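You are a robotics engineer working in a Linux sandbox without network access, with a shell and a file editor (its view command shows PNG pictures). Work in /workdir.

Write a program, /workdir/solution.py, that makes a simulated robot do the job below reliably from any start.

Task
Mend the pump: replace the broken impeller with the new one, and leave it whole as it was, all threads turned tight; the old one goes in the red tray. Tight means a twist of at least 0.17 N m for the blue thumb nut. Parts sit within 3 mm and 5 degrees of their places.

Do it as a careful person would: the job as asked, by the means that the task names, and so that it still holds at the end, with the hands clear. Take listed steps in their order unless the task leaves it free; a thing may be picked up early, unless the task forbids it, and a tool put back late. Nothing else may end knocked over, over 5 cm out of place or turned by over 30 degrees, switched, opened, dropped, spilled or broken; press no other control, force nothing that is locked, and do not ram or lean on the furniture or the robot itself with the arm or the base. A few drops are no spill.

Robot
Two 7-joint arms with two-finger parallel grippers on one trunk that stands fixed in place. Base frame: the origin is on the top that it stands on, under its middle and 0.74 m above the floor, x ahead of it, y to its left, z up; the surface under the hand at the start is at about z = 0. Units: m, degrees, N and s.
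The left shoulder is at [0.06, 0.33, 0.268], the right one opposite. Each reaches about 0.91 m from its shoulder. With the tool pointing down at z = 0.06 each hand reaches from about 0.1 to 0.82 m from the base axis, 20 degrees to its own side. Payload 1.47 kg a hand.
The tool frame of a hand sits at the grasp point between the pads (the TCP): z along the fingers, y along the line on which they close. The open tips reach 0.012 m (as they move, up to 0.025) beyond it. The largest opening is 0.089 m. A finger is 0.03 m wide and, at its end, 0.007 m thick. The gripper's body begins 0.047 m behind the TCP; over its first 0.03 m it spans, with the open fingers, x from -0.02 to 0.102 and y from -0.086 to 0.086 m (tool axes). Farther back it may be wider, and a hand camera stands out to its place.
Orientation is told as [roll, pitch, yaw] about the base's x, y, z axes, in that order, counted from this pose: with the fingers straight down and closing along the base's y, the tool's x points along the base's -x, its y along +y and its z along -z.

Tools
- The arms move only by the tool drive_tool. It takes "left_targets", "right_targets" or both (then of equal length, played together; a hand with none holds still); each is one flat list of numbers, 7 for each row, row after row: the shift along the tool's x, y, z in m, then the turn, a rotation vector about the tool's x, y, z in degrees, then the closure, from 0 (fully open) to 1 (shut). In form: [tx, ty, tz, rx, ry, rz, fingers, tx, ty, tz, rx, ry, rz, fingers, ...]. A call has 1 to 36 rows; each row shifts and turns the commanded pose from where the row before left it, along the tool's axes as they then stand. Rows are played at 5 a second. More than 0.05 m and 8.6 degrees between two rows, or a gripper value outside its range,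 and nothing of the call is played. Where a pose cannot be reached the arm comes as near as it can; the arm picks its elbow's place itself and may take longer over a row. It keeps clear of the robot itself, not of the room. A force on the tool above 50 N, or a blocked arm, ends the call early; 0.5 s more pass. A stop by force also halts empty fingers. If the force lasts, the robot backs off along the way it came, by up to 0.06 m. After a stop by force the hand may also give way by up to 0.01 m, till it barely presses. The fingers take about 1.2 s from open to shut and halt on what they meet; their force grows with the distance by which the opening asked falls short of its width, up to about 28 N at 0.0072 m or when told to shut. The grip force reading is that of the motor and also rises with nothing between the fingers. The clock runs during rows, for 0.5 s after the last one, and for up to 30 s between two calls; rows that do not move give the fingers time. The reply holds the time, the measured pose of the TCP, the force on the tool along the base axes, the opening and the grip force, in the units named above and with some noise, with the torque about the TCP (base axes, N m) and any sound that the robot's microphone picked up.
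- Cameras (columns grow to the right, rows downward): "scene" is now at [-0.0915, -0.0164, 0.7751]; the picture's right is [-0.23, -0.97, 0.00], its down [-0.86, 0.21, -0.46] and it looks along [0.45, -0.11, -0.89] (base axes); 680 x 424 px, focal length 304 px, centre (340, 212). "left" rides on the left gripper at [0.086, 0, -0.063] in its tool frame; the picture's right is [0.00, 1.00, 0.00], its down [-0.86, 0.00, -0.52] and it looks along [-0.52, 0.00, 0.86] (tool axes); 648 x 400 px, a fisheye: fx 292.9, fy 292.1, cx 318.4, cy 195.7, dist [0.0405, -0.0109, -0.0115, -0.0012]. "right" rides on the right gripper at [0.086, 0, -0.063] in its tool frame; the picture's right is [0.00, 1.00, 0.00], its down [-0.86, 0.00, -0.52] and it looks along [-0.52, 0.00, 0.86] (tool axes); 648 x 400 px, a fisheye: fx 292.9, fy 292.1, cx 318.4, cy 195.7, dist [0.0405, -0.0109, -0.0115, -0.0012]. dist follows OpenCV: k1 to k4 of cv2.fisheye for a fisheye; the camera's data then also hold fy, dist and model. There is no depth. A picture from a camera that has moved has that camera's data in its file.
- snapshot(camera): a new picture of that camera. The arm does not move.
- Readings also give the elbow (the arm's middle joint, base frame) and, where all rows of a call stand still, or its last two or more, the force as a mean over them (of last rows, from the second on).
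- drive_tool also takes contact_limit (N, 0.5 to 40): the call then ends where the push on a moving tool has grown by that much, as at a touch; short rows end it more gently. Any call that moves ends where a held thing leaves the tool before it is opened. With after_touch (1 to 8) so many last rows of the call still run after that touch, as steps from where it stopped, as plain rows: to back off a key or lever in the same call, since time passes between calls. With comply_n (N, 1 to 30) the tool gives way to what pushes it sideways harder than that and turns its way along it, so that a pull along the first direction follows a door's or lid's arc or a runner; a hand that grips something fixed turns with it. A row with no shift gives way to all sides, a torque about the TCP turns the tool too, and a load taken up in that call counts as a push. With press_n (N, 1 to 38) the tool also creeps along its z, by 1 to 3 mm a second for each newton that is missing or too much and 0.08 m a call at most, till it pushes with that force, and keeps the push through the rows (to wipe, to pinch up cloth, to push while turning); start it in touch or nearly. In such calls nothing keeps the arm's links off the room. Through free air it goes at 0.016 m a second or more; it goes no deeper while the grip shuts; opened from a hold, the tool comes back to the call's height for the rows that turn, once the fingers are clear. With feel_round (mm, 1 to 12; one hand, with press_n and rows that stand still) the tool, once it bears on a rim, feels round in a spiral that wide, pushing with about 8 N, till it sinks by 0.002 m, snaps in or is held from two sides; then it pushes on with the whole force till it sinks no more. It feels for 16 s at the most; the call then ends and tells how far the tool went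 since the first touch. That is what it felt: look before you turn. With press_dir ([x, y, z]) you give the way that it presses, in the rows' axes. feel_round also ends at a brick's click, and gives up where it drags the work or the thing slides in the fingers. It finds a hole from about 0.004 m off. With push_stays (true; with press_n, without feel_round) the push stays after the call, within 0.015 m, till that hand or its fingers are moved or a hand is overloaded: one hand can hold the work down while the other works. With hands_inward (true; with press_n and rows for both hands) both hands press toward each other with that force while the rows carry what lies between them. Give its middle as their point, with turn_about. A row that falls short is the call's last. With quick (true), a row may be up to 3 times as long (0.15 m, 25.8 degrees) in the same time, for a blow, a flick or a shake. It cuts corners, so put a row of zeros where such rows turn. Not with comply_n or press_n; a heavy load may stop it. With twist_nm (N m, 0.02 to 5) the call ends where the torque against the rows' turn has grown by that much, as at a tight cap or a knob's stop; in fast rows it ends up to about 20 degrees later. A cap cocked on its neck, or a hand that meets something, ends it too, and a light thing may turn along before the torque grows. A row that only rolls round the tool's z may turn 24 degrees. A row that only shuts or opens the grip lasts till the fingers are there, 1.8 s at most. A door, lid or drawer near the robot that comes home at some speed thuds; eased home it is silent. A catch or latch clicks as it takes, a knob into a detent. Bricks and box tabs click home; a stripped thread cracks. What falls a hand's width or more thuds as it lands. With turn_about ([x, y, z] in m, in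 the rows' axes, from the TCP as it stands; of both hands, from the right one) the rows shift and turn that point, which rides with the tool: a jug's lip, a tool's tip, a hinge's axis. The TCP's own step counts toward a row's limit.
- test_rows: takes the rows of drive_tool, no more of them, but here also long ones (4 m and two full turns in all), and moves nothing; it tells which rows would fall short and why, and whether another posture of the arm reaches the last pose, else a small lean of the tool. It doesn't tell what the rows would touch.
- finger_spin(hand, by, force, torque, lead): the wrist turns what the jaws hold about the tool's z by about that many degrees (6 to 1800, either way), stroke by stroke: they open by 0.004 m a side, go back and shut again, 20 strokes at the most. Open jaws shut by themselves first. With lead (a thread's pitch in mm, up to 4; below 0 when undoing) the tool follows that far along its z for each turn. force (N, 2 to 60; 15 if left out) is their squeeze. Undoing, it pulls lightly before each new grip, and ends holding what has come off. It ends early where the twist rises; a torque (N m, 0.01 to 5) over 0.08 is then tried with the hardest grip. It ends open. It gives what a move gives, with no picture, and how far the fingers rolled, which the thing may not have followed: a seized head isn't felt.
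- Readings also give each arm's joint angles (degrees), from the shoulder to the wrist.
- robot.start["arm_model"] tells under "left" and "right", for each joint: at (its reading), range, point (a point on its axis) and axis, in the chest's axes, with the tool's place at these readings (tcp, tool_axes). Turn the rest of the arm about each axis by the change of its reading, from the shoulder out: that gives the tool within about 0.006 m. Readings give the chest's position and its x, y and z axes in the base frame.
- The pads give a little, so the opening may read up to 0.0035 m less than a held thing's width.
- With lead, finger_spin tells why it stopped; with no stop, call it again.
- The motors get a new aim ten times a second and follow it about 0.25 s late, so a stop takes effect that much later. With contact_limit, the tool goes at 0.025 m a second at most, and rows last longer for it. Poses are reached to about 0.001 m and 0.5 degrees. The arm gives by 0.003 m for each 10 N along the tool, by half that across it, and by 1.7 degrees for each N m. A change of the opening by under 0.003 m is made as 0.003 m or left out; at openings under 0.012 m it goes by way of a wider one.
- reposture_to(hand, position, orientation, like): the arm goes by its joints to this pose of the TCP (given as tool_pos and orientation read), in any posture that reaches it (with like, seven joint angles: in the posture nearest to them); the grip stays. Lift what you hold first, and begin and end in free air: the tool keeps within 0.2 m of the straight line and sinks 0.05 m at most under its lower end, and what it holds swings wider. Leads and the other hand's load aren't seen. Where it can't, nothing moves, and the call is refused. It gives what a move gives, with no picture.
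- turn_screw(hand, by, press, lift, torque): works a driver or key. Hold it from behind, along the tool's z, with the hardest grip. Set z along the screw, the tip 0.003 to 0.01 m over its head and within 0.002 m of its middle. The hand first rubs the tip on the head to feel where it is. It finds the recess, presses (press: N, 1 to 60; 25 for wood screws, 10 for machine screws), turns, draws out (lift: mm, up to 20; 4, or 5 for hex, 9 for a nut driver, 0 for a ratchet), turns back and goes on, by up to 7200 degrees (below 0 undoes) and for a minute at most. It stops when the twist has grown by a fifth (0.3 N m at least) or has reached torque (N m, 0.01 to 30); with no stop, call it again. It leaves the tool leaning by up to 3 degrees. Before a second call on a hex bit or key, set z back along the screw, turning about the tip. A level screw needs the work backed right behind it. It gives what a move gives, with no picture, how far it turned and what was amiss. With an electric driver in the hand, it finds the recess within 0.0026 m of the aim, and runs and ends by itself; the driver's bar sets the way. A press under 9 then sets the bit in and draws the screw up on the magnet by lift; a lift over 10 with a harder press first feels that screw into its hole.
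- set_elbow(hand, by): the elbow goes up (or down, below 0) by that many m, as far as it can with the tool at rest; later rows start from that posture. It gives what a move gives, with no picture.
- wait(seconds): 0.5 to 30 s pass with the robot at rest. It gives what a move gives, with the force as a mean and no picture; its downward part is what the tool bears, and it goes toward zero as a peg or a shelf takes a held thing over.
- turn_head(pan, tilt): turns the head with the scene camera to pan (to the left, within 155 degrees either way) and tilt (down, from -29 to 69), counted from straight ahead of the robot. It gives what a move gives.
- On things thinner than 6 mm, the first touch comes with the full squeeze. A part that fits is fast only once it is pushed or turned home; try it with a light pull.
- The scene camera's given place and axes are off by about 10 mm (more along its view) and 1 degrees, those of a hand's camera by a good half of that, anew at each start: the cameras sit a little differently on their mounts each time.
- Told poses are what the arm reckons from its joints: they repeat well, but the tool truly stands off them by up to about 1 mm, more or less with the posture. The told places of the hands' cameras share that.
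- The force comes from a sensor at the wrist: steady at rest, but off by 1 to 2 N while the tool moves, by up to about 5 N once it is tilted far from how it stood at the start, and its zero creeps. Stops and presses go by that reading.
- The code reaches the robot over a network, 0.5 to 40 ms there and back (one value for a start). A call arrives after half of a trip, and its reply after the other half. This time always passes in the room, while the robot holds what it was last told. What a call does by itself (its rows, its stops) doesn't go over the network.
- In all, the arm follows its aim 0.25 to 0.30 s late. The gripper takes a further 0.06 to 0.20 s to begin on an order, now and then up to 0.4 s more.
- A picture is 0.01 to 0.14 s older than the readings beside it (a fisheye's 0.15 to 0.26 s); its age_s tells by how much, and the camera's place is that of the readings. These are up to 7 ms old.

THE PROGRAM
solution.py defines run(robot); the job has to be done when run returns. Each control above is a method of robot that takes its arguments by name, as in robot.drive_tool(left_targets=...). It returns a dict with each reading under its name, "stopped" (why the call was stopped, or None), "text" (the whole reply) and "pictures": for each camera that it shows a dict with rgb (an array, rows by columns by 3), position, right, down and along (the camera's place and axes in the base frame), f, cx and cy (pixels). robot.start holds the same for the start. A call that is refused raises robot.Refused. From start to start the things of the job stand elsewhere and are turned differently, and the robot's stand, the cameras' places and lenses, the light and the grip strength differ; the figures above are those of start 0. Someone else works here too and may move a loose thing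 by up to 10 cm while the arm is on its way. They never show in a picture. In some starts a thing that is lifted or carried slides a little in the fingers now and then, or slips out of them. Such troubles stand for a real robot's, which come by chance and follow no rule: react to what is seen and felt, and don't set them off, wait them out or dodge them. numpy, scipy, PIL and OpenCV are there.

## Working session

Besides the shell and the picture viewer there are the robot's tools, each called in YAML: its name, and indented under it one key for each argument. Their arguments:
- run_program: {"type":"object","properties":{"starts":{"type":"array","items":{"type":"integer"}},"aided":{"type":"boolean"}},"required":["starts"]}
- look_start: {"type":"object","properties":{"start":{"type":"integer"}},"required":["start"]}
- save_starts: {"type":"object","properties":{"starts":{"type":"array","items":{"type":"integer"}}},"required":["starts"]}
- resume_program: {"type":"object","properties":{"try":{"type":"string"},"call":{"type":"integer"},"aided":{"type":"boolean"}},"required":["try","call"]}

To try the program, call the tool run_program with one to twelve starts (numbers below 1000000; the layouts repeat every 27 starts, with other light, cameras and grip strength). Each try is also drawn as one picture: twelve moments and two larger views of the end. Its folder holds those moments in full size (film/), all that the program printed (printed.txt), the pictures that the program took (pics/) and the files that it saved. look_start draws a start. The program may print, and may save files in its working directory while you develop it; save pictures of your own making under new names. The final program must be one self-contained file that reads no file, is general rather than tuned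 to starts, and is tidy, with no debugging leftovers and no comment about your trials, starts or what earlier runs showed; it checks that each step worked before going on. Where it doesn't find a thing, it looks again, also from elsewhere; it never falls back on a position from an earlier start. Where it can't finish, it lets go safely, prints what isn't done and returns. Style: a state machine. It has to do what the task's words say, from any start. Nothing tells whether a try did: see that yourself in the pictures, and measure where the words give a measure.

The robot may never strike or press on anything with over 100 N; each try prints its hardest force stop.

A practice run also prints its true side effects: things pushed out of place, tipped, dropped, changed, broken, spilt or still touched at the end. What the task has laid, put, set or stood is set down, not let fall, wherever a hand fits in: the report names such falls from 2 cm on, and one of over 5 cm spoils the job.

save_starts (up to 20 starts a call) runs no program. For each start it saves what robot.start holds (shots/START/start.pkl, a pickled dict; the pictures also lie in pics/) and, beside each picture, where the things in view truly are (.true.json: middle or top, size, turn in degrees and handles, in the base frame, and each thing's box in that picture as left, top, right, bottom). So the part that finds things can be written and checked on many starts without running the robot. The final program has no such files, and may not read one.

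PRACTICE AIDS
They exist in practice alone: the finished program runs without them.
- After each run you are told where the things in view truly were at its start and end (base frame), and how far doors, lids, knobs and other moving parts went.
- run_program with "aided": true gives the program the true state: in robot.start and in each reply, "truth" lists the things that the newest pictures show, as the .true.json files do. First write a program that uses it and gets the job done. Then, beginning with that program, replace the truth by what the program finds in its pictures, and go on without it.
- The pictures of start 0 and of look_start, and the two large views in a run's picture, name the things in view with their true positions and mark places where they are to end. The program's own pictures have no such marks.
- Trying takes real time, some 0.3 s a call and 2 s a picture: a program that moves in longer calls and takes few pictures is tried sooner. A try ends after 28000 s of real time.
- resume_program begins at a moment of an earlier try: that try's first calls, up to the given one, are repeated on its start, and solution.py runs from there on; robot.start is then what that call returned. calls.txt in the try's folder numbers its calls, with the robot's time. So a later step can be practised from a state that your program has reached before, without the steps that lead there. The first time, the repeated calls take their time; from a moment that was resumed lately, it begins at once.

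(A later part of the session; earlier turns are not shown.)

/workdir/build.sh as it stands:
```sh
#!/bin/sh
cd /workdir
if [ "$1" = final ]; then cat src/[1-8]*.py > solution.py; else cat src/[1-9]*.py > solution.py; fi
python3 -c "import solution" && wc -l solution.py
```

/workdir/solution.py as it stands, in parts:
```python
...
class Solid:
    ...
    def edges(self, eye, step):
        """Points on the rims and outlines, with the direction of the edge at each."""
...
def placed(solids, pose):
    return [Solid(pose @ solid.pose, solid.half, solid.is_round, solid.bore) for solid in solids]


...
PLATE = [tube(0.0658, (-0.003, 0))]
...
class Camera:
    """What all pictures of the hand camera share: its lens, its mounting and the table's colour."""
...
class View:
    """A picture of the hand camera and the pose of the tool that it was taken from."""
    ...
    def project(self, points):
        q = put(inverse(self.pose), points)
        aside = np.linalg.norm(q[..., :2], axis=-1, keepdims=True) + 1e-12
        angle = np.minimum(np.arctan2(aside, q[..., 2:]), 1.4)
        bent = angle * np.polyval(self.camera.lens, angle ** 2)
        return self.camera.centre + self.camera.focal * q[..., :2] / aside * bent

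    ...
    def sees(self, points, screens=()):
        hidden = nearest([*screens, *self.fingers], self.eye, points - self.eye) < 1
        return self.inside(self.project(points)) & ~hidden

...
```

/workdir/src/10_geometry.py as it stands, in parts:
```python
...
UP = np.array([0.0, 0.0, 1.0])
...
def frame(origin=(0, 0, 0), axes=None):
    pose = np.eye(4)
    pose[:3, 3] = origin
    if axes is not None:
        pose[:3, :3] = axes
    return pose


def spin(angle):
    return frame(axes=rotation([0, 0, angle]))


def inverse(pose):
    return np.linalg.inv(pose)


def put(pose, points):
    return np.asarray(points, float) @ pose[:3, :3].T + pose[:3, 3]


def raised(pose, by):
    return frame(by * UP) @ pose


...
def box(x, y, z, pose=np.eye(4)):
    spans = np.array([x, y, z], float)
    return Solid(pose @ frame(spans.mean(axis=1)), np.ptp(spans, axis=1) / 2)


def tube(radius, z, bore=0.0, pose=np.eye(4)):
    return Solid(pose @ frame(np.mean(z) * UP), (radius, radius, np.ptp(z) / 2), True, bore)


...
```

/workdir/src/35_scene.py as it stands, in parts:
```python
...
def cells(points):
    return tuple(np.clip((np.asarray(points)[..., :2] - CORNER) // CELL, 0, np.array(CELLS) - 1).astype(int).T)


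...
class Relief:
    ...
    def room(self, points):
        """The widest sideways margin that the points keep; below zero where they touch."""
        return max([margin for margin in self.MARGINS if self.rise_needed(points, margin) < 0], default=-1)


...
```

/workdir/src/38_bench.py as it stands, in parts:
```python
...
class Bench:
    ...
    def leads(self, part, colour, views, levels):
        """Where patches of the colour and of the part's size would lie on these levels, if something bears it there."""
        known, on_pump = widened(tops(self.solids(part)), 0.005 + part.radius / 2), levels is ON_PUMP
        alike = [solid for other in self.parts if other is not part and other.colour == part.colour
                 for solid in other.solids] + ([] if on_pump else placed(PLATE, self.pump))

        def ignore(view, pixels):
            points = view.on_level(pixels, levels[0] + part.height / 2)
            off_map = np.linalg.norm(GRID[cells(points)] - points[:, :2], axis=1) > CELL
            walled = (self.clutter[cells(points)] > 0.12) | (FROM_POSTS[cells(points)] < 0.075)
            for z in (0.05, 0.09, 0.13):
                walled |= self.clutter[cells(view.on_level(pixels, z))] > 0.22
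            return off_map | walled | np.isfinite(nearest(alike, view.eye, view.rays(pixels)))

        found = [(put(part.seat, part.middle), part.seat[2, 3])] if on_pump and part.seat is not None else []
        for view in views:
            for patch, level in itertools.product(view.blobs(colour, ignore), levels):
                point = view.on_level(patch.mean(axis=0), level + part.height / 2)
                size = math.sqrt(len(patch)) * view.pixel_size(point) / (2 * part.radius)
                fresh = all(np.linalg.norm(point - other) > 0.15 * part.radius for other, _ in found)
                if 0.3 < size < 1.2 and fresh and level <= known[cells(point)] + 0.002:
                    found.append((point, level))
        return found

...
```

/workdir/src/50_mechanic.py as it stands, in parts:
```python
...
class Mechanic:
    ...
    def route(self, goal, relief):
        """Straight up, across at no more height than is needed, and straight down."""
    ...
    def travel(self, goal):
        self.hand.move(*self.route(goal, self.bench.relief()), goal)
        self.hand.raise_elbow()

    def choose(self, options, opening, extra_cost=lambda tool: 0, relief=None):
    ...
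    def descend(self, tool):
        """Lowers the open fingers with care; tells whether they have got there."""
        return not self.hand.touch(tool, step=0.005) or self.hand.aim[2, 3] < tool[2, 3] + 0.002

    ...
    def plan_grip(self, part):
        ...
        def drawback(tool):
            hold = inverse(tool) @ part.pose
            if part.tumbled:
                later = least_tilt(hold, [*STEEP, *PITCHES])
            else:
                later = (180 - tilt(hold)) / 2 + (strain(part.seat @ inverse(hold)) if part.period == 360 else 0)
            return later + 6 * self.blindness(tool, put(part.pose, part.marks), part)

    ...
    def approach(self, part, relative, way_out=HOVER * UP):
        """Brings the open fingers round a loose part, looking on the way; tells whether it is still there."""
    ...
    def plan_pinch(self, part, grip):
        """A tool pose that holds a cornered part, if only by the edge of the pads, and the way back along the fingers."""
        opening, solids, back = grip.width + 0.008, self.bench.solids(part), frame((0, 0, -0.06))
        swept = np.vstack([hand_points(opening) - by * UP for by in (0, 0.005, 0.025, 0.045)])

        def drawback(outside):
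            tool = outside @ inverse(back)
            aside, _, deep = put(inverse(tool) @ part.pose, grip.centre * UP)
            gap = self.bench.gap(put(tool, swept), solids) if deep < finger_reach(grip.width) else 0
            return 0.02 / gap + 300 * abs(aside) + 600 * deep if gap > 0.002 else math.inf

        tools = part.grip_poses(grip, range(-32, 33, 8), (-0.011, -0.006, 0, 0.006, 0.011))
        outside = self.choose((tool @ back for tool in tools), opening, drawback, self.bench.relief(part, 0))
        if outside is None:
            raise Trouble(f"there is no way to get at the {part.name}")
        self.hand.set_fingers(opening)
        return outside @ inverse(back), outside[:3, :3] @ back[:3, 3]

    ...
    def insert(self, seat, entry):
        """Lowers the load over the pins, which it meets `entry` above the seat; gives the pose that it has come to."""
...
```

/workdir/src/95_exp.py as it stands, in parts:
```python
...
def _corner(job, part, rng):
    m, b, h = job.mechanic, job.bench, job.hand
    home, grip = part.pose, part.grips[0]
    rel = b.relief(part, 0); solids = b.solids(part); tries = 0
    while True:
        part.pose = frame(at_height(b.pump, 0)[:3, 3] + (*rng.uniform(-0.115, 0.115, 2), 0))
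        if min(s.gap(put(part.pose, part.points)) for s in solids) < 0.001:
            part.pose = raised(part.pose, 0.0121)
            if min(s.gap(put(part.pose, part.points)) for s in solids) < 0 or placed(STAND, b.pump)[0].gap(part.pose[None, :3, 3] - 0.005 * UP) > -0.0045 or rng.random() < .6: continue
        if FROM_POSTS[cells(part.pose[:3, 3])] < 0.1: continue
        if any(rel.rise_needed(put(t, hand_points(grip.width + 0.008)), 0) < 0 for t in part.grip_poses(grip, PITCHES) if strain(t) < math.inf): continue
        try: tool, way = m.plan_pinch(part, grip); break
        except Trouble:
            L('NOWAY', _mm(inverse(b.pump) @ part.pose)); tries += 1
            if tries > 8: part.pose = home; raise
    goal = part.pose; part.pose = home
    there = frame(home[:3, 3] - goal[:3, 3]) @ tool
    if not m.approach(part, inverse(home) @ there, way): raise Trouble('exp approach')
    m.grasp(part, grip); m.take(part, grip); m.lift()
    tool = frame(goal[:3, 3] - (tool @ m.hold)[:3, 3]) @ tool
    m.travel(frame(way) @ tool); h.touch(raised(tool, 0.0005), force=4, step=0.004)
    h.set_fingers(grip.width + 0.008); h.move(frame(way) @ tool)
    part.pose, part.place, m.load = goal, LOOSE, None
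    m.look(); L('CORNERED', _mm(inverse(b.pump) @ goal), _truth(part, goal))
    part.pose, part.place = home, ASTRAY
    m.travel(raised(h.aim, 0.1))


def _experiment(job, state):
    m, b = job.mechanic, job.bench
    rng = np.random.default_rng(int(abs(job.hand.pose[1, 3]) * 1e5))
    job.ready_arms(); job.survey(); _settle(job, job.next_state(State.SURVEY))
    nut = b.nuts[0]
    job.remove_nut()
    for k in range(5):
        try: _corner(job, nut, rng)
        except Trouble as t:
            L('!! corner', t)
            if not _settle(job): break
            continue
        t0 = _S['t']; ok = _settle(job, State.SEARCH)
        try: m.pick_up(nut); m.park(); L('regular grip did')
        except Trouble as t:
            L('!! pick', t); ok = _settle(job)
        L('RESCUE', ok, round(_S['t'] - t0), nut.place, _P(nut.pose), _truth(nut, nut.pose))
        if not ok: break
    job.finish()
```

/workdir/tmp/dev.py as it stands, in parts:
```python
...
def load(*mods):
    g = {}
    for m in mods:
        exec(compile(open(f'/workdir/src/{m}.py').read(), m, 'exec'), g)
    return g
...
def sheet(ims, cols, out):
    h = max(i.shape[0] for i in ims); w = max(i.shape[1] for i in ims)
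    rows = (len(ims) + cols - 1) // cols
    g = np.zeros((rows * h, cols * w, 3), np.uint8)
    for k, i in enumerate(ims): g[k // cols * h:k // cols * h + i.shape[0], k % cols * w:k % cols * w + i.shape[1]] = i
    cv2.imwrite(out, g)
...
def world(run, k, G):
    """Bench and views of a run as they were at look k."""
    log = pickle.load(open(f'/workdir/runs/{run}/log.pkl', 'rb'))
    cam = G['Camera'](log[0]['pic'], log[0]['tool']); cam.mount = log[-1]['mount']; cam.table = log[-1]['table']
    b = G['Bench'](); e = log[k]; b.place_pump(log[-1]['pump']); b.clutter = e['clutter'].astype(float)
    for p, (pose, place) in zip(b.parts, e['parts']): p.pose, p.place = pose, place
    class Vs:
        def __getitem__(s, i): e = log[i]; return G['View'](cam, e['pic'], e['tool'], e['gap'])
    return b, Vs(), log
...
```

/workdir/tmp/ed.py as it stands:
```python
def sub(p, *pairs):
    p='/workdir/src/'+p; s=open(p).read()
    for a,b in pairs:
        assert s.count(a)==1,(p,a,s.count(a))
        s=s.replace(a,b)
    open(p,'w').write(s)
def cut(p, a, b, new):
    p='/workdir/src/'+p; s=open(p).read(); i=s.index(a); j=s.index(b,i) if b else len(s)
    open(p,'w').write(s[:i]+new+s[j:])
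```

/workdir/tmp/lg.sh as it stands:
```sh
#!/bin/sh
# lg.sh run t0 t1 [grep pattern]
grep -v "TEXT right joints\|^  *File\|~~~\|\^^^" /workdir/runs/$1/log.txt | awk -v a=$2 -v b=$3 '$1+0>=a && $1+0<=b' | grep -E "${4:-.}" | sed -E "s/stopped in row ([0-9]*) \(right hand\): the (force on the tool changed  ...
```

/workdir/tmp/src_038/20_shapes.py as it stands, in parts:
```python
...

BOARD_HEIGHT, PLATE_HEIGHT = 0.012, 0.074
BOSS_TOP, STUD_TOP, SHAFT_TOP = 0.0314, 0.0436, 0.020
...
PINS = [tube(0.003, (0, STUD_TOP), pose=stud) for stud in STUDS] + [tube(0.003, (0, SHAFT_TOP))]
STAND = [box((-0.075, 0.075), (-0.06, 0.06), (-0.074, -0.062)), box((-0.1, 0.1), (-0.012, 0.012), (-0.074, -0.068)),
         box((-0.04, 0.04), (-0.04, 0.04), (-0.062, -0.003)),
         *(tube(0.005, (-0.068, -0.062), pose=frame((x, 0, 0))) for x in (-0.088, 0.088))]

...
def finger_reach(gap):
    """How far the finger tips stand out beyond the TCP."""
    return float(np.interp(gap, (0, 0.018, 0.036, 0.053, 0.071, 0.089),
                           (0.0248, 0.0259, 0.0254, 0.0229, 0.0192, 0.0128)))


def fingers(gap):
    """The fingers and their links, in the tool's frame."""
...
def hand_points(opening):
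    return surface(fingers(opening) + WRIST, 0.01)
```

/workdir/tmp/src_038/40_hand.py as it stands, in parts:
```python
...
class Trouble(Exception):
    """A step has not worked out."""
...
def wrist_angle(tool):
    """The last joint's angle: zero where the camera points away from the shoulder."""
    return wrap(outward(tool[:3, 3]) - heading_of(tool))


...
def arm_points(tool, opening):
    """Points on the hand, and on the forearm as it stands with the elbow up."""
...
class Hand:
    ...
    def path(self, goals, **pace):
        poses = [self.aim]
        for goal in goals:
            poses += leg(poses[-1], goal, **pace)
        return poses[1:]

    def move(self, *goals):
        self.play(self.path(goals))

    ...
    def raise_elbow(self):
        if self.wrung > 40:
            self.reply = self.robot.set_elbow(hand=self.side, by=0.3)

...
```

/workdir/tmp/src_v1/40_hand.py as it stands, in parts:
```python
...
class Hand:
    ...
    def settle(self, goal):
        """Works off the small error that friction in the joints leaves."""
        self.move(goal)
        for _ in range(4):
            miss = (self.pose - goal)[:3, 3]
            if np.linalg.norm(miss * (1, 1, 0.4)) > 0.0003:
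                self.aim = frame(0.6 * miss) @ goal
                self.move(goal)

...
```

```bash
cd /workdir; sh tmp/lg.sh 040_start166 345 434 "locate|recognise|!!|next_state|TEXT|NOWAY" | cut -c1-170; echo; sh tmp/lg.sh 040_start168 207 306 "locate|recognise|!!|next_state|TEXT|choose|take|measure" | cut -c1-130; echo; sh tmp/lg.sh 040_start165 316 414 "locate|recognise|!!|next_state|TEXT|choose|take|measure" | cut -c1-130;  sh tmp/lg.sh 040_start174 400 428 | cut -c1-150 | tail -12
```

```text
 360.4 recognise new impeller n3 0.88 [314.1,89.3,0.2] yaw81.4 tilt0.0 err[-0.9,0.3,-0.3] tt0 ty-99
 360.4 recognise tray n3 0.83 [124.8,-139.3,0.7] yaw19.6 tilt0.0 err[-0.2,-0.3,0.2] tt0 ty19
 360.4 next_state -> SEARCH call 196
 369.3 locate nut n2 0.60 [387.1,-429.5,6.0] yaw147.9 tilt64.0 err[128.0,-562.3,-103.7] tt0 ty-90
 390.5 locate nut n3 0.00 none 
 399.4 locate nut n4 0.00 none 
 403.0 locate nut n5 0.94 [163.5,166.2,11.9] yaw0.0 tilt0.0 err[-0.5,1.2,-3.6] tt0 ty15
 403.0 next_state -> REMOVE_NUT call 216
 430.0 recognise nut n1 0.96 [163.1,162.5,12.4] yaw-5.0 tilt0.0 err[-0.9,-2.5,-3.1] tt0 ty15
 431.8 TEXT right hand out of reach,approached as far as the arm can: row 5 (row 5: the arm would meet the other arm; short by 0.009 m and 4.0 degrees)
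 433.0 !! corner the arm falls short of its aim

 209.1 choose [198.1,-73.3,220.0] w-58 lean[0.0,-0.0]
 213.1 choose [198.1,-73.3,220.0] w2 lean[0.0,-0.0]
 216.9 locate nut n2 0.79 [127.6,72.2,3.3] yaw46.8 tilt23.2 err[0.7,-2.0,2.2] tt0 ty-24
 216.9 next_state -> SET_RIGHT call 112
 216.9 choose none
 216.9 choose none
 216.9 choose none
 216.9 choose none
 216.9 !! set_right: there is no room to take hold of the nut
 232.1 recognise new impeller n3 0.74 [122.6,139.8,0.5] yaw30.7 tilt0.0 err[0.6,-0.2,-0.0] tt0 ty32
 232.1 recognise tray n3 0.78 [206.5,-204.4,0.1] yaw12.1 tilt0.0 err[1.5,-1.4,-0.4] tt0 ty-168
 232.1 next_state -> DRAW_OUT call 122
 232.1 choose [127.6,72.2,220.0] w-25 lean[0.0,-0.0]
 237.9 choose [127.6,72.2,220.0] w-85 lean[0.0,-0.0]
 241.8 locate nut n2 0.85 [127.8,77.3,-0.2] yaw5.0 tilt0.0 err[-0.2,0.3,-0.7] tt0 ty-24
 241.8 choose [110.7,75.8,88.3] w-102 lean[0.7,-8.0]
 251.3 choose none
 251.3 choose [127.8,77.3,128.9] w-39 lean[0.0,-0.0]
 254.6 recognise nut n1 0.79 [127.8,76.9,-0.4] yaw5.0 tilt0.0 err[-0.2,-0.1,-0.9] tt0 ty-24
 258.9 recognise nut n2 0.86 [127.9,77.4,0.3] yaw15.0 tilt0.0 err[-0.1,0.4,-0.2] tt0 ty-24
 264.3 recognise nut n1 0.83 [127.6,77.4,0.8] yaw15.0 tilt0.0 err[-0.4,0.4,0.3] tt0 ty-24
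 265.7 take nut [-4.9,-0.1,29.7]
 270.3 choose [191.2,-66.2,28.8] w-71 lean[-5.7,-5.7]
 274.5 measure_hold nut 0.85 [-5.4,-0.2,29.6] tilt2.3 yaw-168.4 err[0.6,0.5,0.6] tt0 ty-84
 280.0 recognise nut n1 0.86 [197.6,-72.7,0.1] yaw-56.6 tilt0.0 err[0.6,0.3,-0.4] tt0 ty-85
 280.0 next_state -> REMOVE_NUT call 156
 280.0 choose [197.6,-72.7,27.3] w-62 lean[0.0,-0.0]
 282.2 choose [197.6,-72.7,77.3] w2 lean[0.0,-0.0]
 286.4 recognise nut n1 0.84 [197.1,-72.9,-0.0] yaw-61.6 tilt0.0 err[0.1,0.1,-0.5] tt0 ty-85
 290.3 recognise nut n2 0.85 [197.4,-72.6,0.6] yaw-61.6 tilt0.0 err[0.4,0.4,0.1] tt0 ty-85
 295.1 recognise nut n1 0.85 [197.2,-72.3,1.0] yaw-61.6 tilt0.0 err[0.2,0.7,0.5] tt0 ty-85
 297.3 take nut [0.1,0.0,27.1]
 298.3 choose [197.5,-72.6,27.1] w-58 lean[0.0,-0.0]
 301.0 measure_hold nut 0.88 [-0.0,0.0,27.3] tilt0.1 yaw174.3 err[0.1,0.1,-0.0] tt0 ty-83

 316.5 locate nut n2 0.89 [233.9,-112.5,-0.1] yaw-0.0 tilt0.0 err[-0.1,-0.5,-0.6] tt0 ty-21
 316.5 next_state -> REMOVE_NUT call 186
 316.5 choose none
 316.5 choose none
 316.5 choose none
 316.5 choose none
 316.5 !! pick there is no room to take hold of the nut
 332.8 recognise new impeller n3 0.90 [261.1,-183.9,0.2] yaw78.9 tilt0.0 err[0.1,0.1,-0.3] tt0 ty-11
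 332.8 recognise tray n3 0.91 [360.9,-445.5,1.0] yaw122.0 tilt0.0 truth none
 332.8 next_state -> DRAW_OUT call 196
 332.8 choose [233.9,-112.5,220.0] w51 lean[0.0,-0.0]
 337.6 choose [233.9,-112.5,220.0] w-9 lean[0.0,-0.0]
 341.5 locate nut n2 0.77 [233.8,-112.0,-0.1] yaw10.0 tilt0.0 err[-0.2,0.0,-0.6] tt0 ty-21
 341.5 choose [233.8,-112.0,97.4] w81 lean[0.0,-0.0]
 361.7 choose [233.8,-152.0,97.4] w136 lean[0.0,-0.0]
 365.5 locate nut n4 0.86 [233.8,-111.8,0.3] yaw0.0 tilt0.0 err[-0.2,0.2,-0.2] tt0 ty-21
 365.5 choose [263.3,-128.8,88.3] w75 lean[8.0,13.9]
 384.9 choose [233.8,-151.8,80.6] w136 lean[0.0,-0.0]
 387.1 recognise nut n1 0.94 [234.2,-111.5,0.4] yaw5.0 tilt0.0 err[0.2,0.5,-0.1] tt0 ty-21
 391.6 recognise nut n2 0.92 [234.2,-111.8,0.5] yaw15.0 tilt0.0 err[0.2,0.2,0.0] tt0 ty-21
 397.2 recognise nut n1 0.83 [234.7,-112.0,1.1] yaw10.0 tilt0.0 err[0.7,-0.0,0.6] tt0 ty-21
 399.4 take nut [-8.3,0.0,34.3]
 404.0 choose [339.9,-299.9,30.7] w51 lean[11.3,11.3]
 407.9 measure_hold nut 0.85 [-8.8,0.1,33.9] tilt2.2 yaw-39.4 err[-0.0,-0.0,1.0] tt1 ty-51
 413.4 recognise nut n1 0.87 [327.6,-287.5,0.3] yaw-6.4 tilt0.0 err[0.6,-0.5,-0.2] tt0 ty-51
 413.4 next_state -> REMOVE_NUT call 237
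 413.4 choose [247.7,-8.5,88.0] w-0 lean[-13.9,8.0]
 416.7 #259 d13 {c5.0} [283.2,-164.0,29.3] [-0.1,-8.0,150.0] F [0.1,0.6,-0.4] Tz 0.01 gap 0.0328 J [14,20,47] 
 417.7 look 51 [283.4,-164.0,29.6] w67 lean[4.1,6.9]
 417.7 recognise nut n1 0.78 [271.8,-157.3,0.6] yaw-11.5 tilt0.0 err[-0.2,0.7,0.1] tt0 ty-50
 419.7 #262 d1 [283.4,-164.0,29.6] [-0.1,-8.0,150.0] F [0.0,0.6,-0.2] Tz 0.02 gap 0.0244 J [14,20,47] 
 419.7 take nut [-9.0,0.0,31.0]
 420.7 #263 d2 {c12} [283.7,-164.0,36.9] [-0.1,-8.0,150.0] F [0.1,0.4,-0.5] Tz 0.01 gap 0.0244 J [14,20,47] 
 423.0 #264 d9 [224.4,-107.6,100.9] [-0.1,-7.9,150.1] F [-0.1,0.6,-0.1] Tz 0.02 gap 0.0244 J [23,25,60] 
 424.0 #265 d15 {c4} [225.0,-107.6,99.1] [-0.1,-8.0,150.0] F [-0.2,0.4,-0.4] Tz 0.01 gap 0.0244 J [23,25,60] STOP2 as was asked; the commanded p
 425.2 #266 d1 [225.1,-107.5,99.1] [-0.1,-8.0,150.0] F [-0.2,0.3,-0.5] Tz 0.01 gap 0.0325 J [23,25,60] 
 425.9 #267 d1 [225.3,-107.7,101.0] [-0.1,-7.9,150.0] F [-0.3,0.4,-0.3] Tz 0.0 gap 0.0325 J [23,25,60] 
 426.9 look 52 [225.2,-107.7,100.9] w83 lean[4.1,6.9]
 426.9 CORNERED [64.8,17.2,-61.9] err[48.4,-86.2,-93.4] tt0 ty-45
```

```bash
cd /workdir; python3 - <<'E'
import sys; sys.path.insert(0,'tmp')
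from ed import *
sub('20_shapes.py',("BOARD_HEIGHT, PLATE_HEIGHT = 0.012, 0.074","BOARD_HEIGHT, PLATE_HEIGHT = 0.015, 0.074"),
('''STAND = [box((-0.075, 0.075), (-0.06, 0.06), (-0.074, -0.062)), box((-0.1, 0.1), (-0.012, 0.012), (-0.074, -0.068)),
         box((-0.04, 0.04), (-0.04, 0.04), (-0.062, -0.003)),
''','''BOARD = box((-0.075, 0.075), (-0.06, 0.06), (-PLATE_HEIGHT, BOARD_HEIGHT - PLATE_HEIGHT))
STAND = [BOARD, box((-0.1, 0.1), (-0.012, 0.012), (-0.074, -0.068)), box((-0.04, 0.04), (-0.04, 0.04), (-0.06, -0.003)),
'''))
sub('38_bench.py',('''                if 0.3 < size < 1.2 and fresh and level <= known[cells(point)] + 0.002:
''','''                borne = level <= known[cells(point)] + 0.002 and BOARD.gap(put(inverse(self.pump), [point])) > 0
                if 0.3 < size < 1.2 and fresh and borne:
'''))
sub('50_mechanic.py',('''        self.hand.move(*self.route(goal, self.bench.relief()), goal)
        self.hand.raise_elbow()
''','''        """Goes to the goal; down into a narrow place it feels its way."""
        relief = self.bench.relief()
        narrow = relief.room(arm_points(goal, self.hand.opening)) < 0.01
        self.hand.move(*self.route(goal, relief), *([] if narrow else [goal]))
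        if narrow and not self.descend(goal):
            raise Trouble("something is in the way of the hand")
        self.hand.raise_elbow()
'''),
('''        swept = np.vstack([hand_points(opening) - by * UP for by in (0, 0.005, 0.025, 0.045)])
''','''        hand = [hand_points(opening) - by * UP for by in (0, 0.005, 0.025, 0.045)]
'''),
('''            aside, _, deep = put(inverse(tool) @ part.pose, grip.centre * UP)
            gap = self.bench.gap(put(tool, swept), solids) if deep < finger_reach(grip.width) else 0
''','''            hold = inverse(tool) @ part.pose
            aside, _, deep = put(hold, grip.centre * UP)
            swept = np.vstack([*hand, *(put(hold, part.points) - by * UP for by in (0.02, 0.035, 0.05, 0.065))])
            gap = self.bench.gap(put(tool, swept), solids) if deep < finger_reach(grip.width) else 0
'''),
('''"""A tool pose that holds a cornered part, if only by the edge of the pads, and the way back along the fingers."""''',
'''"""A tool pose that holds a cornered part, if only by the pads' edge, and the way out along the fingers."""'''))
E
./build.sh; cat tmp/lk.py | head -30; python3 tmp/lk.py 040_start165 1.5 2 66@110,40,540,330 84@110,40,540,330
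```

```text
1864 solution.py
# lk.py RUN scale cols k1 k2 ... : sheet of the program's looks -> tmp/o.png
import sys,pickle,cv2,numpy as np
sys.path.insert(0,'/workdir/tmp')
from dev import sheet
log=pickle.load(open(f'/workdir/runs/{sys.argv[1]}/log.pkl','rb')); s=float(sys.argv[2]); ims=[]
for k in sys.argv[4:]:
    crop=None
    if '@' in k: k,c=k.split('@'); crop=[int(v) for v in c.split(',')]
    im=np.ascontiguousarray(np.asarray(log[int(k)]['pic']['rgb'])[...,::-1]).astype(np.uint8)
    if crop: im=im[crop[1]:crop[3],crop[0]:crop[2]]
    im=cv2.resize(im,None,fx=s,fy=s,interpolation=cv2.INTER_CUBIC if s>1 else cv2.INTER_AREA)
    cv2.putText(im,k,(3,14),0,0.5,(0,255,255),1); ims.append(im)
sheet(ims,int(sys.argv[3]),'/workdir/tmp/o.png')
```

View /workdir/tmp/o.png

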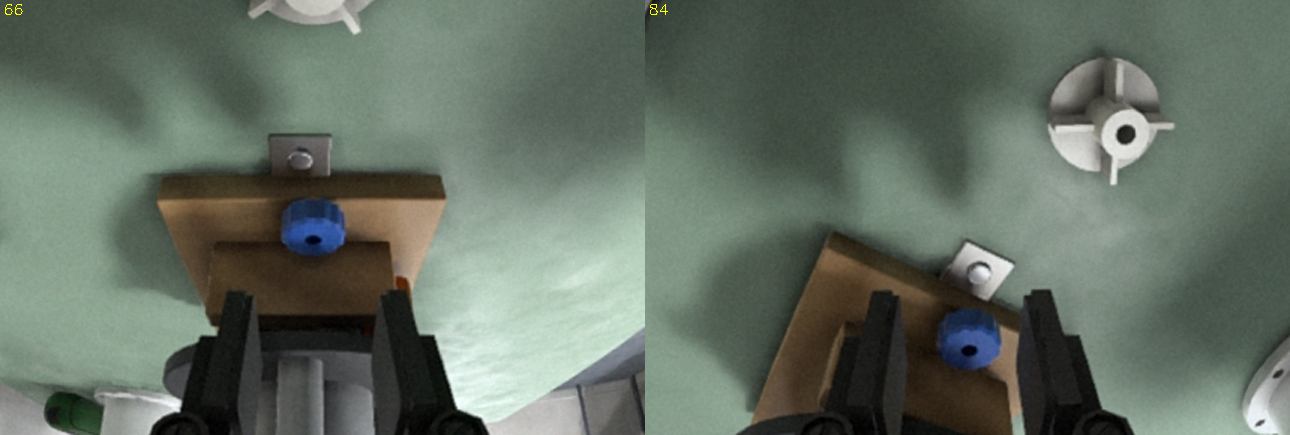

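```bash
cd /workdir; cat > tmp/ov.py <<'E'
import sys,pickle; sys.path.insert(0,'/workdir'); sys.path.insert(0,'/workdir/tmp')
from solution import *
from dev import sheet
ims=[]
for spec in sys.argv[1:]:
    run,k,c=spec.split(':'); d=pickle.load(open(f'/workdir/runs/{run}/log.pkl','rb'))[int(k)]; x0,y0,x1,y1=map(int,c.split(','))
    cam=Camera(d['pic'],d['tool']); cam.mount=d['mount']; v=View(cam,d['pic'],d['tool'],d['gap'])
    s=2.5; im=cv2.resize(np.clip(np.asarray(d['pic']['rgb'])[y0:y1,x0:x1,::-1]*1.5,0,255).astype(np.uint8),None,fx=s,fy=s,interpolation=cv2.INTER_CUBIC)
    S=placed(PLATE+STAND,d['pump'])
    for so in S:
        p,_=so.edges(v.eye,0.004); p=p[v.sees(p,S)]
        for q in (v.project(p)-(x0,y0)+.5)*s: cv2.circle(im,(int(q[0]),int(q[1])),1,(0,255,255),-1)
    ims.append(im)
sheet(ims,2,'/workdir/tmp/o.png')
E
grep -E "look [0-9]+ .*lean\[-?([5-9]|[12][0-9])" runs/040_start168/log.txt runs/040_start174/log.txt runs/040_start165/log.txt | cut -c1-100 | head -24; python3 tmp/ov.py 040_start165:66:190,130,450,330 040_start165:84:170,170,430,370 040_start166:32:190,130,450,330 040_start174:52:190,130,450,330
```

```text
runs/040_start168/log.txt: 274.5 look 27 [191.1, -65.9, 48.6] w-71 lean[-5.7, -5.6]
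runs/040_start168/log.txt: 280.0 look 28 [191.1, -65.6, 63.5] w-71 lean[-5.7, -5.6]
runs/040_start168/log.txt: 635.0 look 72 [190.9, -66.4, 49.3] w-72 lean[-5.6, -5.5]
runs/040_start168/log.txt: 640.3 look 73 [192.0, -66.0, 64.1] w-72 lean[-5.6, -5.5]
runs/040_start168/log.txt: 654.2 look 75 [201.1, -39.0, 85.7] w-6 lean[-22.7, 8.0]
runs/040_start168/log.txt: 723.3 look 82 [128.2, 29.5, 86.2] w-116 lean[-6.1, 23.3]
runs/040_start168/log.txt: 821.3 look 98 [106.0, 17.1, 28.3] w103 lean[5.0, 14.8]
runs/040_start174/log.txt: 164.6 look 14 [292.2, -138.9, 88.1] w-6 lean[-11.4, 11.4]
runs/040_start174/log.txt: 169.8 look 15 [281.9, -149.6, 30.9] w-6 lean[-11.4, 11.4]
runs/040_start174/log.txt: 183.7 look 16 [217.4, 19.4, 88.0] w21 lean[-11.4, 11.2]
runs/040_start174/log.txt: 230.1 look 25 [222.7, 15.0, 91.5] w40 lean[-6.8, 14.6]
runs/040_start174/log.txt: 235.2 look 26 [210.2, 3.9, 32.6] w46 lean[-5.5, 15.1]
runs/040_start174/log.txt: 267.9 look 30 [282.5, -144.3, 88.7] w-5 lean[-5.9, 5.7]
runs/040_start174/log.txt: 273.1 look 31 [277.2, -150.3, 29.7] w-5 lean[-5.5, 5.5]
runs/040_start174/log.txt: 285.8 look 32 [236.0, -22.5, 88.6] w15 lean[-5.7, 5.6]
runs/040_start174/log.txt: 337.7 look 41 [235.9, -21.8, 88.5] w15 lean[-5.7, 5.5]
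runs/040_start174/log.txt: 343.0 look 42 [230.2, -28.2, 29.3] w16 lean[-5.7, 5.5]
runs/040_start174/log.txt: 496.0 look 62 [286.2, -199.3, 29.9] w165 lean[5.6, -5.5]
runs/040_start165/log.txt: 187.3 look 16 [218.4, 9.8, 88.6] w20 lean[-5.8, 5.5]
runs/040_start165/log.txt: 237.4 look 25 [214.8, 13.0, 88.6] w-4 lean[-7.5, 2.4]
runs/040_start165/log.txt: 242.7 look 26 [209.7, 6.6, 29.3] w-4 lean[-7.3, 2.9]
runs/040_start165/log.txt: 252.7 look 27 [184.7, 111.2, 48.3] w-1 lean[-7.7, 2.0]
runs/040_start165/log.txt: 258.3 look 28 [184.6, 110.8, 64.2] w-1 lean[-7.7, 2.0]
runs/040_start165/log.txt: 391.6 look 43 [263.7, -126.9, 87.9] w70 lean[6.7, 14.2]
```

View /workdir/tmp/o.png

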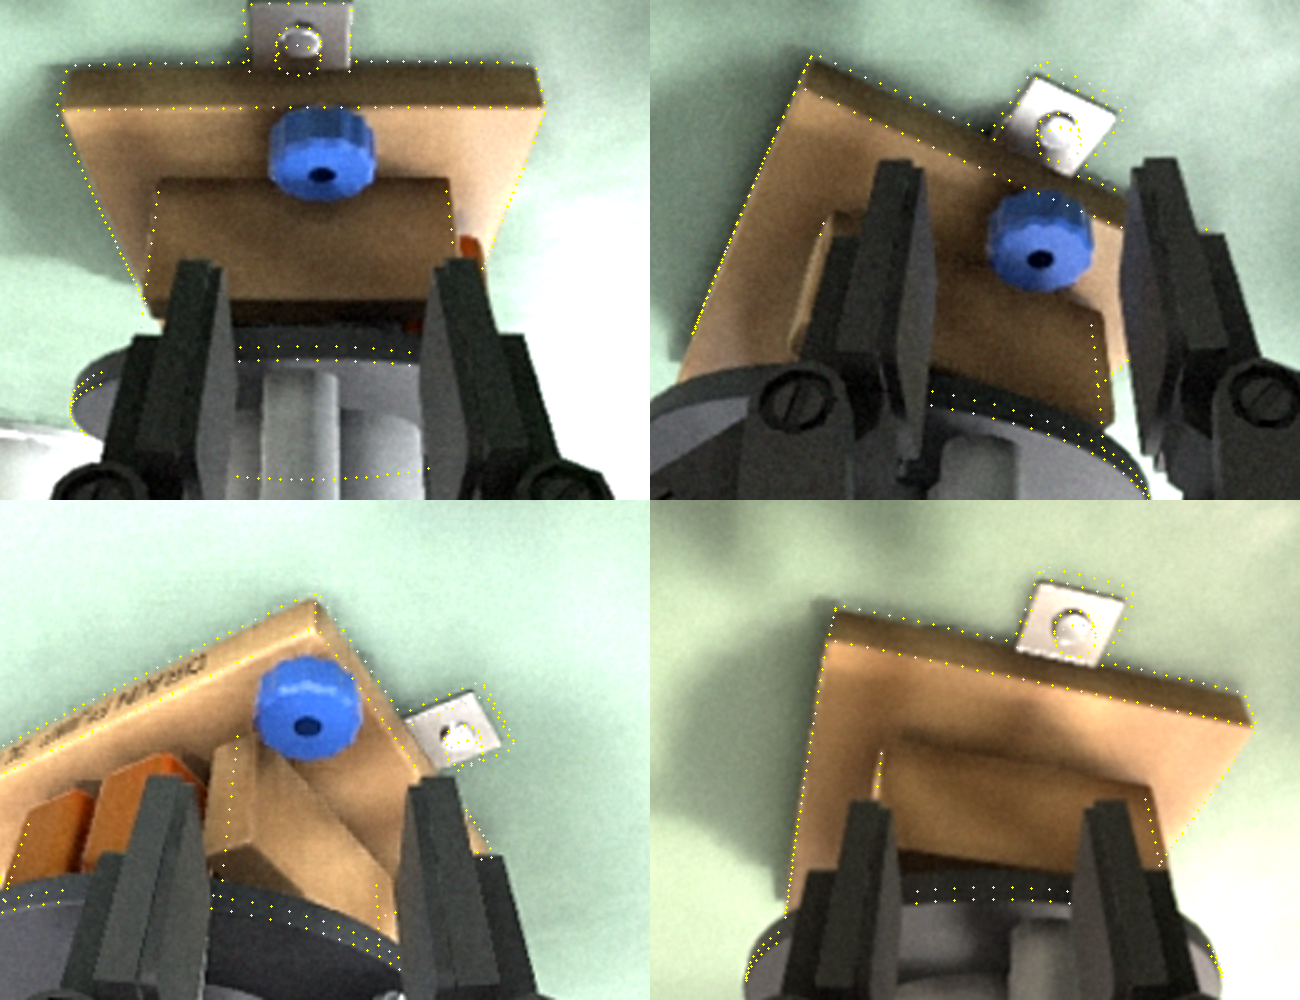

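```bash
cd /workdir; python3 - <<'E'
import sys; sys.path.insert(0,'tmp')
from ed import *
sub('20_shapes.py',('''STAND = [BOARD, box((-0.1, 0.1), (-0.012, 0.012), (-0.074, -0.068)), box((-0.04, 0.04), (-0.04, 0.04), (-0.06, -0.003)),
''','''STAND = [BOARD, tube(0.0658, (-0.008, -0.003)), box((-0.1, 0.1), (-0.012, 0.012), (-0.074, -0.068)),
         box((-0.044, 0.044), (-0.04, 0.04), (-0.06, -0.008)), box((-0.03, 0.03), (-0.052, -0.04), (-0.06, -0.025)),
'''))
sub('95_exp.py',("0.0121","0.0151"),("or rng.random() < .6","or rng.random() < .2"),
("    if not m.approach(part,","    if abs(wrist_angle(there)) > 140: there = frame(home[:3, 3]) @ spin(wrist_angle(there) / 3) @ frame(-home[:3, 3]) @ there\n    if not m.approach(part,"),
("range(5)","range(4)"),("    m.travel(raised(h.aim, 0.1))\n",""))
E
./build.sh
```

```text
1865 solution.py
```

run_program:
  starts: [169,177,181,183]
  aided: true

```text
start 169: the program ran to its end; ended at 671 s after 405 calls; force stops 0; side effects: none; picture: runs/041_start169/film.png
truly, at the start (base frame, m): new impeller middle [0.355, -0.254, 0.012], turned 81.0 degrees; pump housing middle [0.147, -0.062, 0.103], turned -45.0 degrees; blue thumb nut middle [0.186, -0.101, 0.113], turned -45.0 degrees; blue thumb nut middle [0.158, -0.011, 0.113], turned -45.0 degrees; blue thumb nut middle [0.096, -0.073, 0.113], turned -45.0 degrees; broken impeller middle [0.148, -0.064, 0.086], turned -45.0 degrees; red tray inside top [0.403, -0.424, 0.004], turned -27.0 degrees; pump leaflet middle [0.538, -0.084, 0.133], turned -27.0 degrees; red tray middle [0.403, -0.424, 0.013], turned -27.0 degrees
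truly, at the end (base frame, m): new impeller middle [0.355, -0.254, 0.012], turned 81.0 degrees; pump housing middle [0.147, -0.062, 0.103], turned -45.0 degrees; blue thumb nut middle [0.192, 0.093, 0.008], turned 63.0 degrees; blue thumb nut middle [0.158, -0.011, 0.113], turned -45.0 degrees; blue thumb nut middle [0.096, -0.073, 0.113], turned -45.0 degrees; broken impeller middle [0.148, -0.064, 0.086], turned -45.0 degrees; red tray inside top [0.403, -0.424, 0.004], turned -27.0 degrees; pump leaflet middle [0.536, -0.087, 0.133], turned -26.0 degrees
Not done: nut lying loose, not on its seat; old impeller on its seat, not in the tray; new impeller lying loose, not on its seat; nut not tightened; nut not tightened; nut not tightened.
end 670.6

start 177: the program ran to its end; ended at 601 s after 390 calls; force stops 0; side effects: none; picture: runs/041_start177/film.png
truly, at the start (base frame, m): new impeller middle [0.322, -0.245, 0.012], turned 176.0 degrees; pump housing middle [0.21, 0.003, 0.103], turned -90.0 degrees; blue thumb nut middle [0.21, -0.053, 0.113], turned -90.0 degrees; blue thumb nut middle [0.253, 0.03, 0.113], turned -90.0 degrees; blue thumb nut middle [0.167, 0.03, 0.113], turned -90.0 degrees; broken impeller middle [0.21, 0.0, 0.086], turned -90.0 degrees; red tray inside top [0.083, -0.184, 0.004], turned -93.0 degrees; pump leaflet middle [0.548, -0.215, 0.133], turned -88.0 degrees
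truly, at the end (base frame, m): new impeller middle [0.322, -0.245, 0.012], turned 176.0 degrees; pump housing middle [0.21, 0.003, 0.103], turned -90.0 degrees; blue thumb nut middle [0.313, -0.019, 0.008], turned 39.0 degrees; blue thumb nut middle [0.253, 0.03, 0.113], turned -90.0 degrees; blue thumb nut middle [0.167, 0.03, 0.113], turned -90.0 degrees; broken impeller middle [0.21, 0.0, 0.086], turned -90.0 degrees; red tray inside top [0.083, -0.184, 0.004], turned -93.0 degrees; pump leaflet middle [0.548, -0.215, 0.133], turned -88.0 degrees
Not done: nut lying loose, not on its seat; old impeller on its seat, not in the tray; new impeller lying loose, not on its seat; nut not tightened; nut not tightened; nut not tightened.
end 601.0

start 181: the program ran to its end; ended at 467 s after 301 calls; force stops 0; side effects: none; picture: runs/041_start181/film.png
truly, at the start (base frame, m): new impeller middle [0.201, -0.352, 0.012], turned -32.0 degrees; pump housing middle [0.147, -0.062, 0.103], turned -45.0 degrees; blue thumb nut middle [0.186, -0.101, 0.113], turned -45.0 degrees; blue thumb nut middle [0.158, -0.011, 0.113], turned -45.0 degrees; blue thumb nut middle [0.096, -0.073, 0.113], turned -45.0 degrees; broken impeller middle [0.148, -0.064, 0.086], turned -45.0 degrees; red tray inside top [0.367, -0.46, 0.004], turned -29.0 degrees; pump leaflet middle [0.506, -0.056, 0.133], turned -62.0 degrees; red tray middle [0.367, -0.46, 0.013], turned -29.0 degrees
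truly, at the end (base frame, m): new impeller middle [0.201, -0.352, 0.012], turned -32.0 degrees; pump housing middle [0.147, -0.062, 0.103], turned -45.0 degrees; blue thumb nut middle [0.192, 0.088, 0.008], turned -117.0 degrees; blue thumb nut middle [0.158, -0.011, 0.113], turned -45.0 degrees; blue thumb nut middle [0.096, -0.073, 0.113], turned -45.0 degrees; broken impeller middle [0.148, -0.064, 0.086], turned -45.0 degrees; red tray inside top [0.367, -0.46, 0.004], turned -29.0 degrees; pump leaflet middle [0.506, -0.056, 0.133], turned -62.0 degrees
Not done: nut lying loose, not on its seat; old impeller on its seat, not in the tray; new impeller lying loose, not on its seat; nut not tightened; nut not tightened; nut not tightened.
end 467.1

start 183: the program ran to its end; ended at 617 s after 381 calls; force stops 0; side effects: none; picture: runs/041_start183/film.png
truly, at the start (base frame, m): new impeller middle [0.116, -0.073, 0.012], turned -103.0 degrees; pump housing middle [0.21, -0.047, 0.103], turned -90.0 degrees; blue thumb nut middle [0.21, -0.103, 0.113], turned -90.0 degrees; blue thumb nut middle [0.253, -0.02, 0.113], turned -90.0 degrees; blue thumb nut middle [0.167, -0.02, 0.113], turned -90.0 degrees; broken impeller middle [0.21, -0.05, 0.086], turned -90.0 degrees; red tray inside top [0.177, -0.367, 0.004], turned 82.0 degrees; pump leaflet middle [0.484, -0.17, 0.133], turned -100.0 degrees; red tray middle [0.177, -0.367, 0.013], turned 82.0 degrees; repair log book middle [0.535, -0.78, 0.007], turned -101.0 degrees
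truly, at the end (base frame, m): new impeller middle [0.116, -0.073, 0.012], turned -103.0 degrees; pump housing middle [0.21, -0.047, 0.103], turned -90.0 degrees; blue thumb nut middle [0.252, -0.144, 0.008], turned -53.0 degrees; blue thumb nut middle [0.253, -0.02, 0.113], turned -90.0 degrees; blue thumb nut middle [0.167, -0.02, 0.113], turned -90.0 degrees; broken impeller middle [0.21, -0.05, 0.086], turned -90.0 degrees; red tray inside top [0.177, -0.367, 0.004], turned 82.0 degrees; pump leaflet middle [0.484, -0.17, 0.133], turned -100.0 degrees
Not done: nut lying loose, not on its seat; old impeller on its seat, not in the tray; new impeller lying loose, not on its seat; nut not tightened; nut not tightened; nut not tightened.
end 616.9
```

```bash
cd /workdir; for s in 169 177 181 183; do echo "== $s"; grep -E "CORNERED|RESCUE|!!|regular|50 N|Error" runs/041_start$s/log.txt | grep -v "pick there is no room" | cut -c1-130; done
```

```text
== 169
 183.7 CORNERED [-43.7, 52.9, -58.9] err[1.0, -0.8, -0.4] tt0 ty25
 242.5 !! draw_out: stopped in row 13 (right hand): the held thing left the tool; the commanded pose is now the measured one
 390.8 RESCUE True 207 lying loose [348.9, 163.1, 0.0] yaw0.0 tilt0.0 err[-0.1, -0.9, -0.5] tt0 ty-1
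 419.2 !! corner something is in the way of the hand
 493.7 CORNERED [-68.1, 45.6, -58.9] err[1.6, -6.6, -0.4] tt0 ty16
 574.2 RESCUE True 81 lying loose [188.2, 98.1, 0.7] yaw4.8 tilt0.0 err[1.2, 0.1, 0.2] tt0 ty13
 623.2 CORNERED [69.5, 45.7, -58.9] err[-0.1, -1.0, -0.4] tt0 ty13
 665.4 regular grip did
 665.4 RESCUE True 42 lying loose [192.5, 92.7, 0.3] yaw42.1 tilt0.0 err[0.5, -0.3, -0.2] tt0 ty63
== 177
 176.4 CORNERED [43.1, 75.6, -74.0] err[-0.1, 0.7, -0.5] tt0 ty-76
 251.9 RESCUE True 76 lying loose [287.1, 133.2, 0.3] yaw29.5 tilt0.0 err[0.1, 1.2, -0.2] tt0 ty-51
 302.3 CORNERED [-25.1, 82.8, -74.0] err[0.2, 0.9, -0.5] tt0 ty-31
 370.8 RESCUE True 68 lying loose [307.4, 117.6, 0.3] yaw30.2 tilt0.0 err[0.4, 0.6, -0.2] tt0 ty9
 401.6 CORNERED [-20.8, 80.7, -74.0] err[0.0, 0.7, -0.5] tt0 ty15
 469.5 RESCUE True 68 lying loose [307.4, 117.9, 0.3] yaw30.2 tilt0.0 err[0.4, 0.9, -0.2] tt0 ty45
 524.2 CORNERED [-28.9, 89.5, -74.0] err[0.9, 0.7, -0.5] tt0 ty45
 573.7 !! draw_out: the nut is not where it was seen
 597.0 RESCUE True 73 lying loose [312.8, -18.1, 0.1] yaw-0.0 tilt0.0 err[-0.2, 0.9, -0.4] tt0 ty39
== 181
 166.5 !! corner exp approach
 221.0 CORNERED [-17.5, 85.2, -74.0] err[0.4, -0.5, -0.5] tt0 ty18
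 286.0 RESCUE True 65 lying loose [192.1, 87.4, 0.6] yaw-0.1 tilt0.0 err[0.1, -0.6, 0.1] tt0 ty18
 315.4 !! corner the arm falls short of its aim
 381.3 CORNERED [-48.4, 55.0, -58.9] err[1.2, 0.1, -0.4] tt0 ty-112
 461.9 RESCUE True 81 lying loose [192.8, 87.7, 0.5] yaw-10.1 tilt0.0 err[0.8, -0.3, 0.0] tt0 ty-117
== 183
 187.0 CORNERED [90.4, 34.0, -74.0] err[-0.1, -0.2, -0.5] tt0 ty-64
 274.3 RESCUE True 87 lying loose [277.1, 87.6, 0.5] yaw84.8 tilt0.0 err[0.1, -0.4, -0.0] tt0 ty-9
 310.9 CORNERED [-67.7, -54.3, -58.9] err[-0.5, 0.9, -0.4] tt0 ty-19
 380.4 RESCUE True 70 lying loose [196.7, 107.7, 0.2] yaw-4.5 tilt0.0 err[-0.3, -0.3, -0.3] tt0 ty-29
 431.0 CORNERED [19.9, 86.9, -74.0] err[-0.3, 0.3, -0.5] tt0 ty-24
 505.9 RESCUE True 75 lying loose [302.0, 77.8, 0.2] yaw29.9 tilt0.0 err[-0.0, -0.2, -0.3] tt0 ty-3
 548.2 CORNERED [93.5, 41.3, -74.0] err[-0.8, 0.7, -0.5] tt0 ty-53
 574.2 !! pick the nut is not where it was seen
 611.5 RESCUE True 63 lying loose [251.9, -143.6, 0.5] yaw-0.0 tilt0.0 err[-0.1, 0.4, -0.0] tt0 ty-53
```

```bash
cd /workdir; cat > tmp/leaf.py <<'E'
import sys,pickle,numpy as np
for run in sys.argv[1:]:
    last=None
    for i,d in enumerate(pickle.load(open(f'/workdir/runs/{run}/log.pkl','rb'))):
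        t=d['truth']; t=t['things'] if isinstance(t,dict) else t
        for o in t or []:
            if o['name']=='pump leaflet':
                c=np.array(o['centre'])
                if last is not None and np.abs(c-last[0]).max()>0.0011: print(run,'leaflet moved between',last[1],d['t'],last[0],c)
                last=(c,d['t'])
E
python3 tmp/leaf.py 041_start169 040_start165; sh tmp/lg.sh 041_start169 232 262 | cut -c1-150 | head -20;  sh tmp/lg.sh 041_start169 262 420 "locate|next_st|!!|STOP|recogn" | cut -c1-140
```

```text
041_start169 leaflet moved between 404.4 427.1 [ 0.538 -0.084  0.133] [ 0.536 -0.087  0.133]
040_start165 leaflet moved between 514.5 519.8 [ 0.487 -0.081  0.133] [ 0.49  -0.079  0.133]
 232.2 #141 d14 [159.6,37.6,103.3] [0.1,-16.2,-100.0] F [-0.1,0.1,0.3] Tz 0.02 gap 0.0324 J [38,-6,1] 
 233.2 look 26 [159.8,37.4,103.6] w-5 lean[-15.9,2.7]
 233.2 recognise nut n2 0.93 [154.4,4.0,15.2] yaw5.0 tilt0.0 err[0.4,-1.0,-0.3] tt0 ty25
 234.2 #144 d1 [159.8,37.4,103.5] [0.1,-16.1,-100.1] F [0.0,0.2,0.3] Tz 0.01 gap 0.0324 J [38,-6,0] 
 237.3 #145 d13 {c5.0} [157.8,21.4,45.6] [0.1,-16.1,-100.0] F [-0.3,0.1,0.4] Tz 0.02 gap 0.0324 J [36,-12,4] 
 238.3 look 27 [157.9,21.4,45.7] w-5 lean[-15.9,2.7]
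 238.3 recognise nut n1 0.76 [154.4,4.7,15.8] yaw5.0 tilt0.0 err[0.4,-0.3,0.3] tt0 ty25
 239.7 #148 d1 [157.9,21.4,45.8] [0.1,-16.1,-100.1] F [-0.2,0.2,0.5] Tz 0.02 gap 0.0248 J [36,-12,4] 
 239.7 take nut [-8.5,-0.0,34.3]
 242.5 #149 d15 {c12} [160.1,34.4,92.2] [0.1,-16.1,-100.0] F [-0.1,-0.2,0.1] Tz 0.0 gap 0.0165 J [38,-7,1] STOP13 held thing left the tool; the 
 242.5 !! draw_out: STOP13 held thing left the tool; the 
 248.5 #151 d22 [329.7,-430.4,360.9] [-0.2,0.2,135.0] F [-0.2,0.0,0.3] Tz 0.0 gap 0.0165 J [-7,-4,30] 
 249.5 look 28 [329.6,-430.0,360.8] w25 lean[0.0,-0.3]
 252.3 #154 d11 [330.5,-190.1,359.9] [0.2,0.0,135.0] F [-0.2,0.1,0.3] Tz 0.01 gap 0.0165 J [20,12,59] 
 253.3 look 29 [330.5,-190.1,359.9] w72 lean[-0.1,0.1]
 255.7 #157 d9 [270.1,10.5,360.3] [0.0,0.2,174.9] F [0.0,0.0,0.3] Tz -0.01 gap 0.0165 J [39,12,52] 
 256.7 look 30 [270.3,10.2,360.2] w63 lean[-0.0,-0.2]
 256.7 recognise new impeller n3 0.92 [354.5,-254.5,0.9] yaw80.7 tilt0.0 err[-0.5,-0.5,0.4] tt0 ty81
 256.7 recognise tray n3 0.83 [403.9,-423.7,0.4] yaw153.7 tilt0.0 truth none
 256.7 next_state -> SEARCH call 159
 265.6 locate nut n2 0.73 [190.7,47.2,16.0] yaw-174.2 tilt175.8 err[0.2,-1.1,0.5] tt180 ty-141
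 278.4 locate nut n4 0.73 [190.6,47.0,16.1] yaw160.1 tilt179.4 err[0.7,-0.9,0.6] tt180 ty-141
 278.4 next_state -> SET_RIGHT call 176
 303.4 recognise nut n1 0.84 [190.6,45.8,14.0] yaw165.2 tilt178.9 err[0.5,-2.3,-1.5] tt180 ty-141
 307.7 recognise nut n2 0.82 [190.3,46.8,15.7] yaw165.2 tilt179.7 err[0.3,-1.2,0.2] tt180 ty-141
 312.3 recognise nut n1 0.88 [190.9,47.4,16.2] yaw175.2 tilt179.2 err[1.0,-0.7,0.7] tt180 ty-141
 333.2 locate nut n2 0.73 [293.5,121.9,11.0] yaw-59.9 tilt83.2 err[-0.2,-0.4,-1.1] tt90 ty-105
 345.9 locate nut n4 0.69 [293.4,122.8,11.9] yaw60.7 tilt87.4 err[-0.4,-0.4,-0.7] tt90 ty-105
 345.9 next_state -> SET_RIGHT call 214
 359.8 recognise nut n1 0.74 [293.9,122.7,12.5] yaw33.3 tilt84.3 err[0.1,-0.1,0.2] tt90 ty-105
 364.1 recognise nut n2 0.79 [293.9,122.4,12.7] yaw-86.5 tilt87.1 err[0.1,-0.3,0.1] tt90 ty-105
 369.3 recognise nut n1 0.86 [293.1,123.4,12.6] yaw-110.4 tilt90.8 err[-0.7,0.4,-0.5] tt90 ty-105
 390.8 locate nut n2 0.80 [348.9,163.1,0.0] yaw0.0 tilt0.0 err[-0.1,-0.9,-0.5] tt0 ty-1
 390.8 next_state -> REMOVE_NUT call 244
 404.4 recognise nut n1 0.92 [348.9,163.1,0.1] yaw-5.0 tilt0.0 err[-0.1,-0.9,-0.4] tt0 ty-1
 419.2 !! corner something is in the way of the hand
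```

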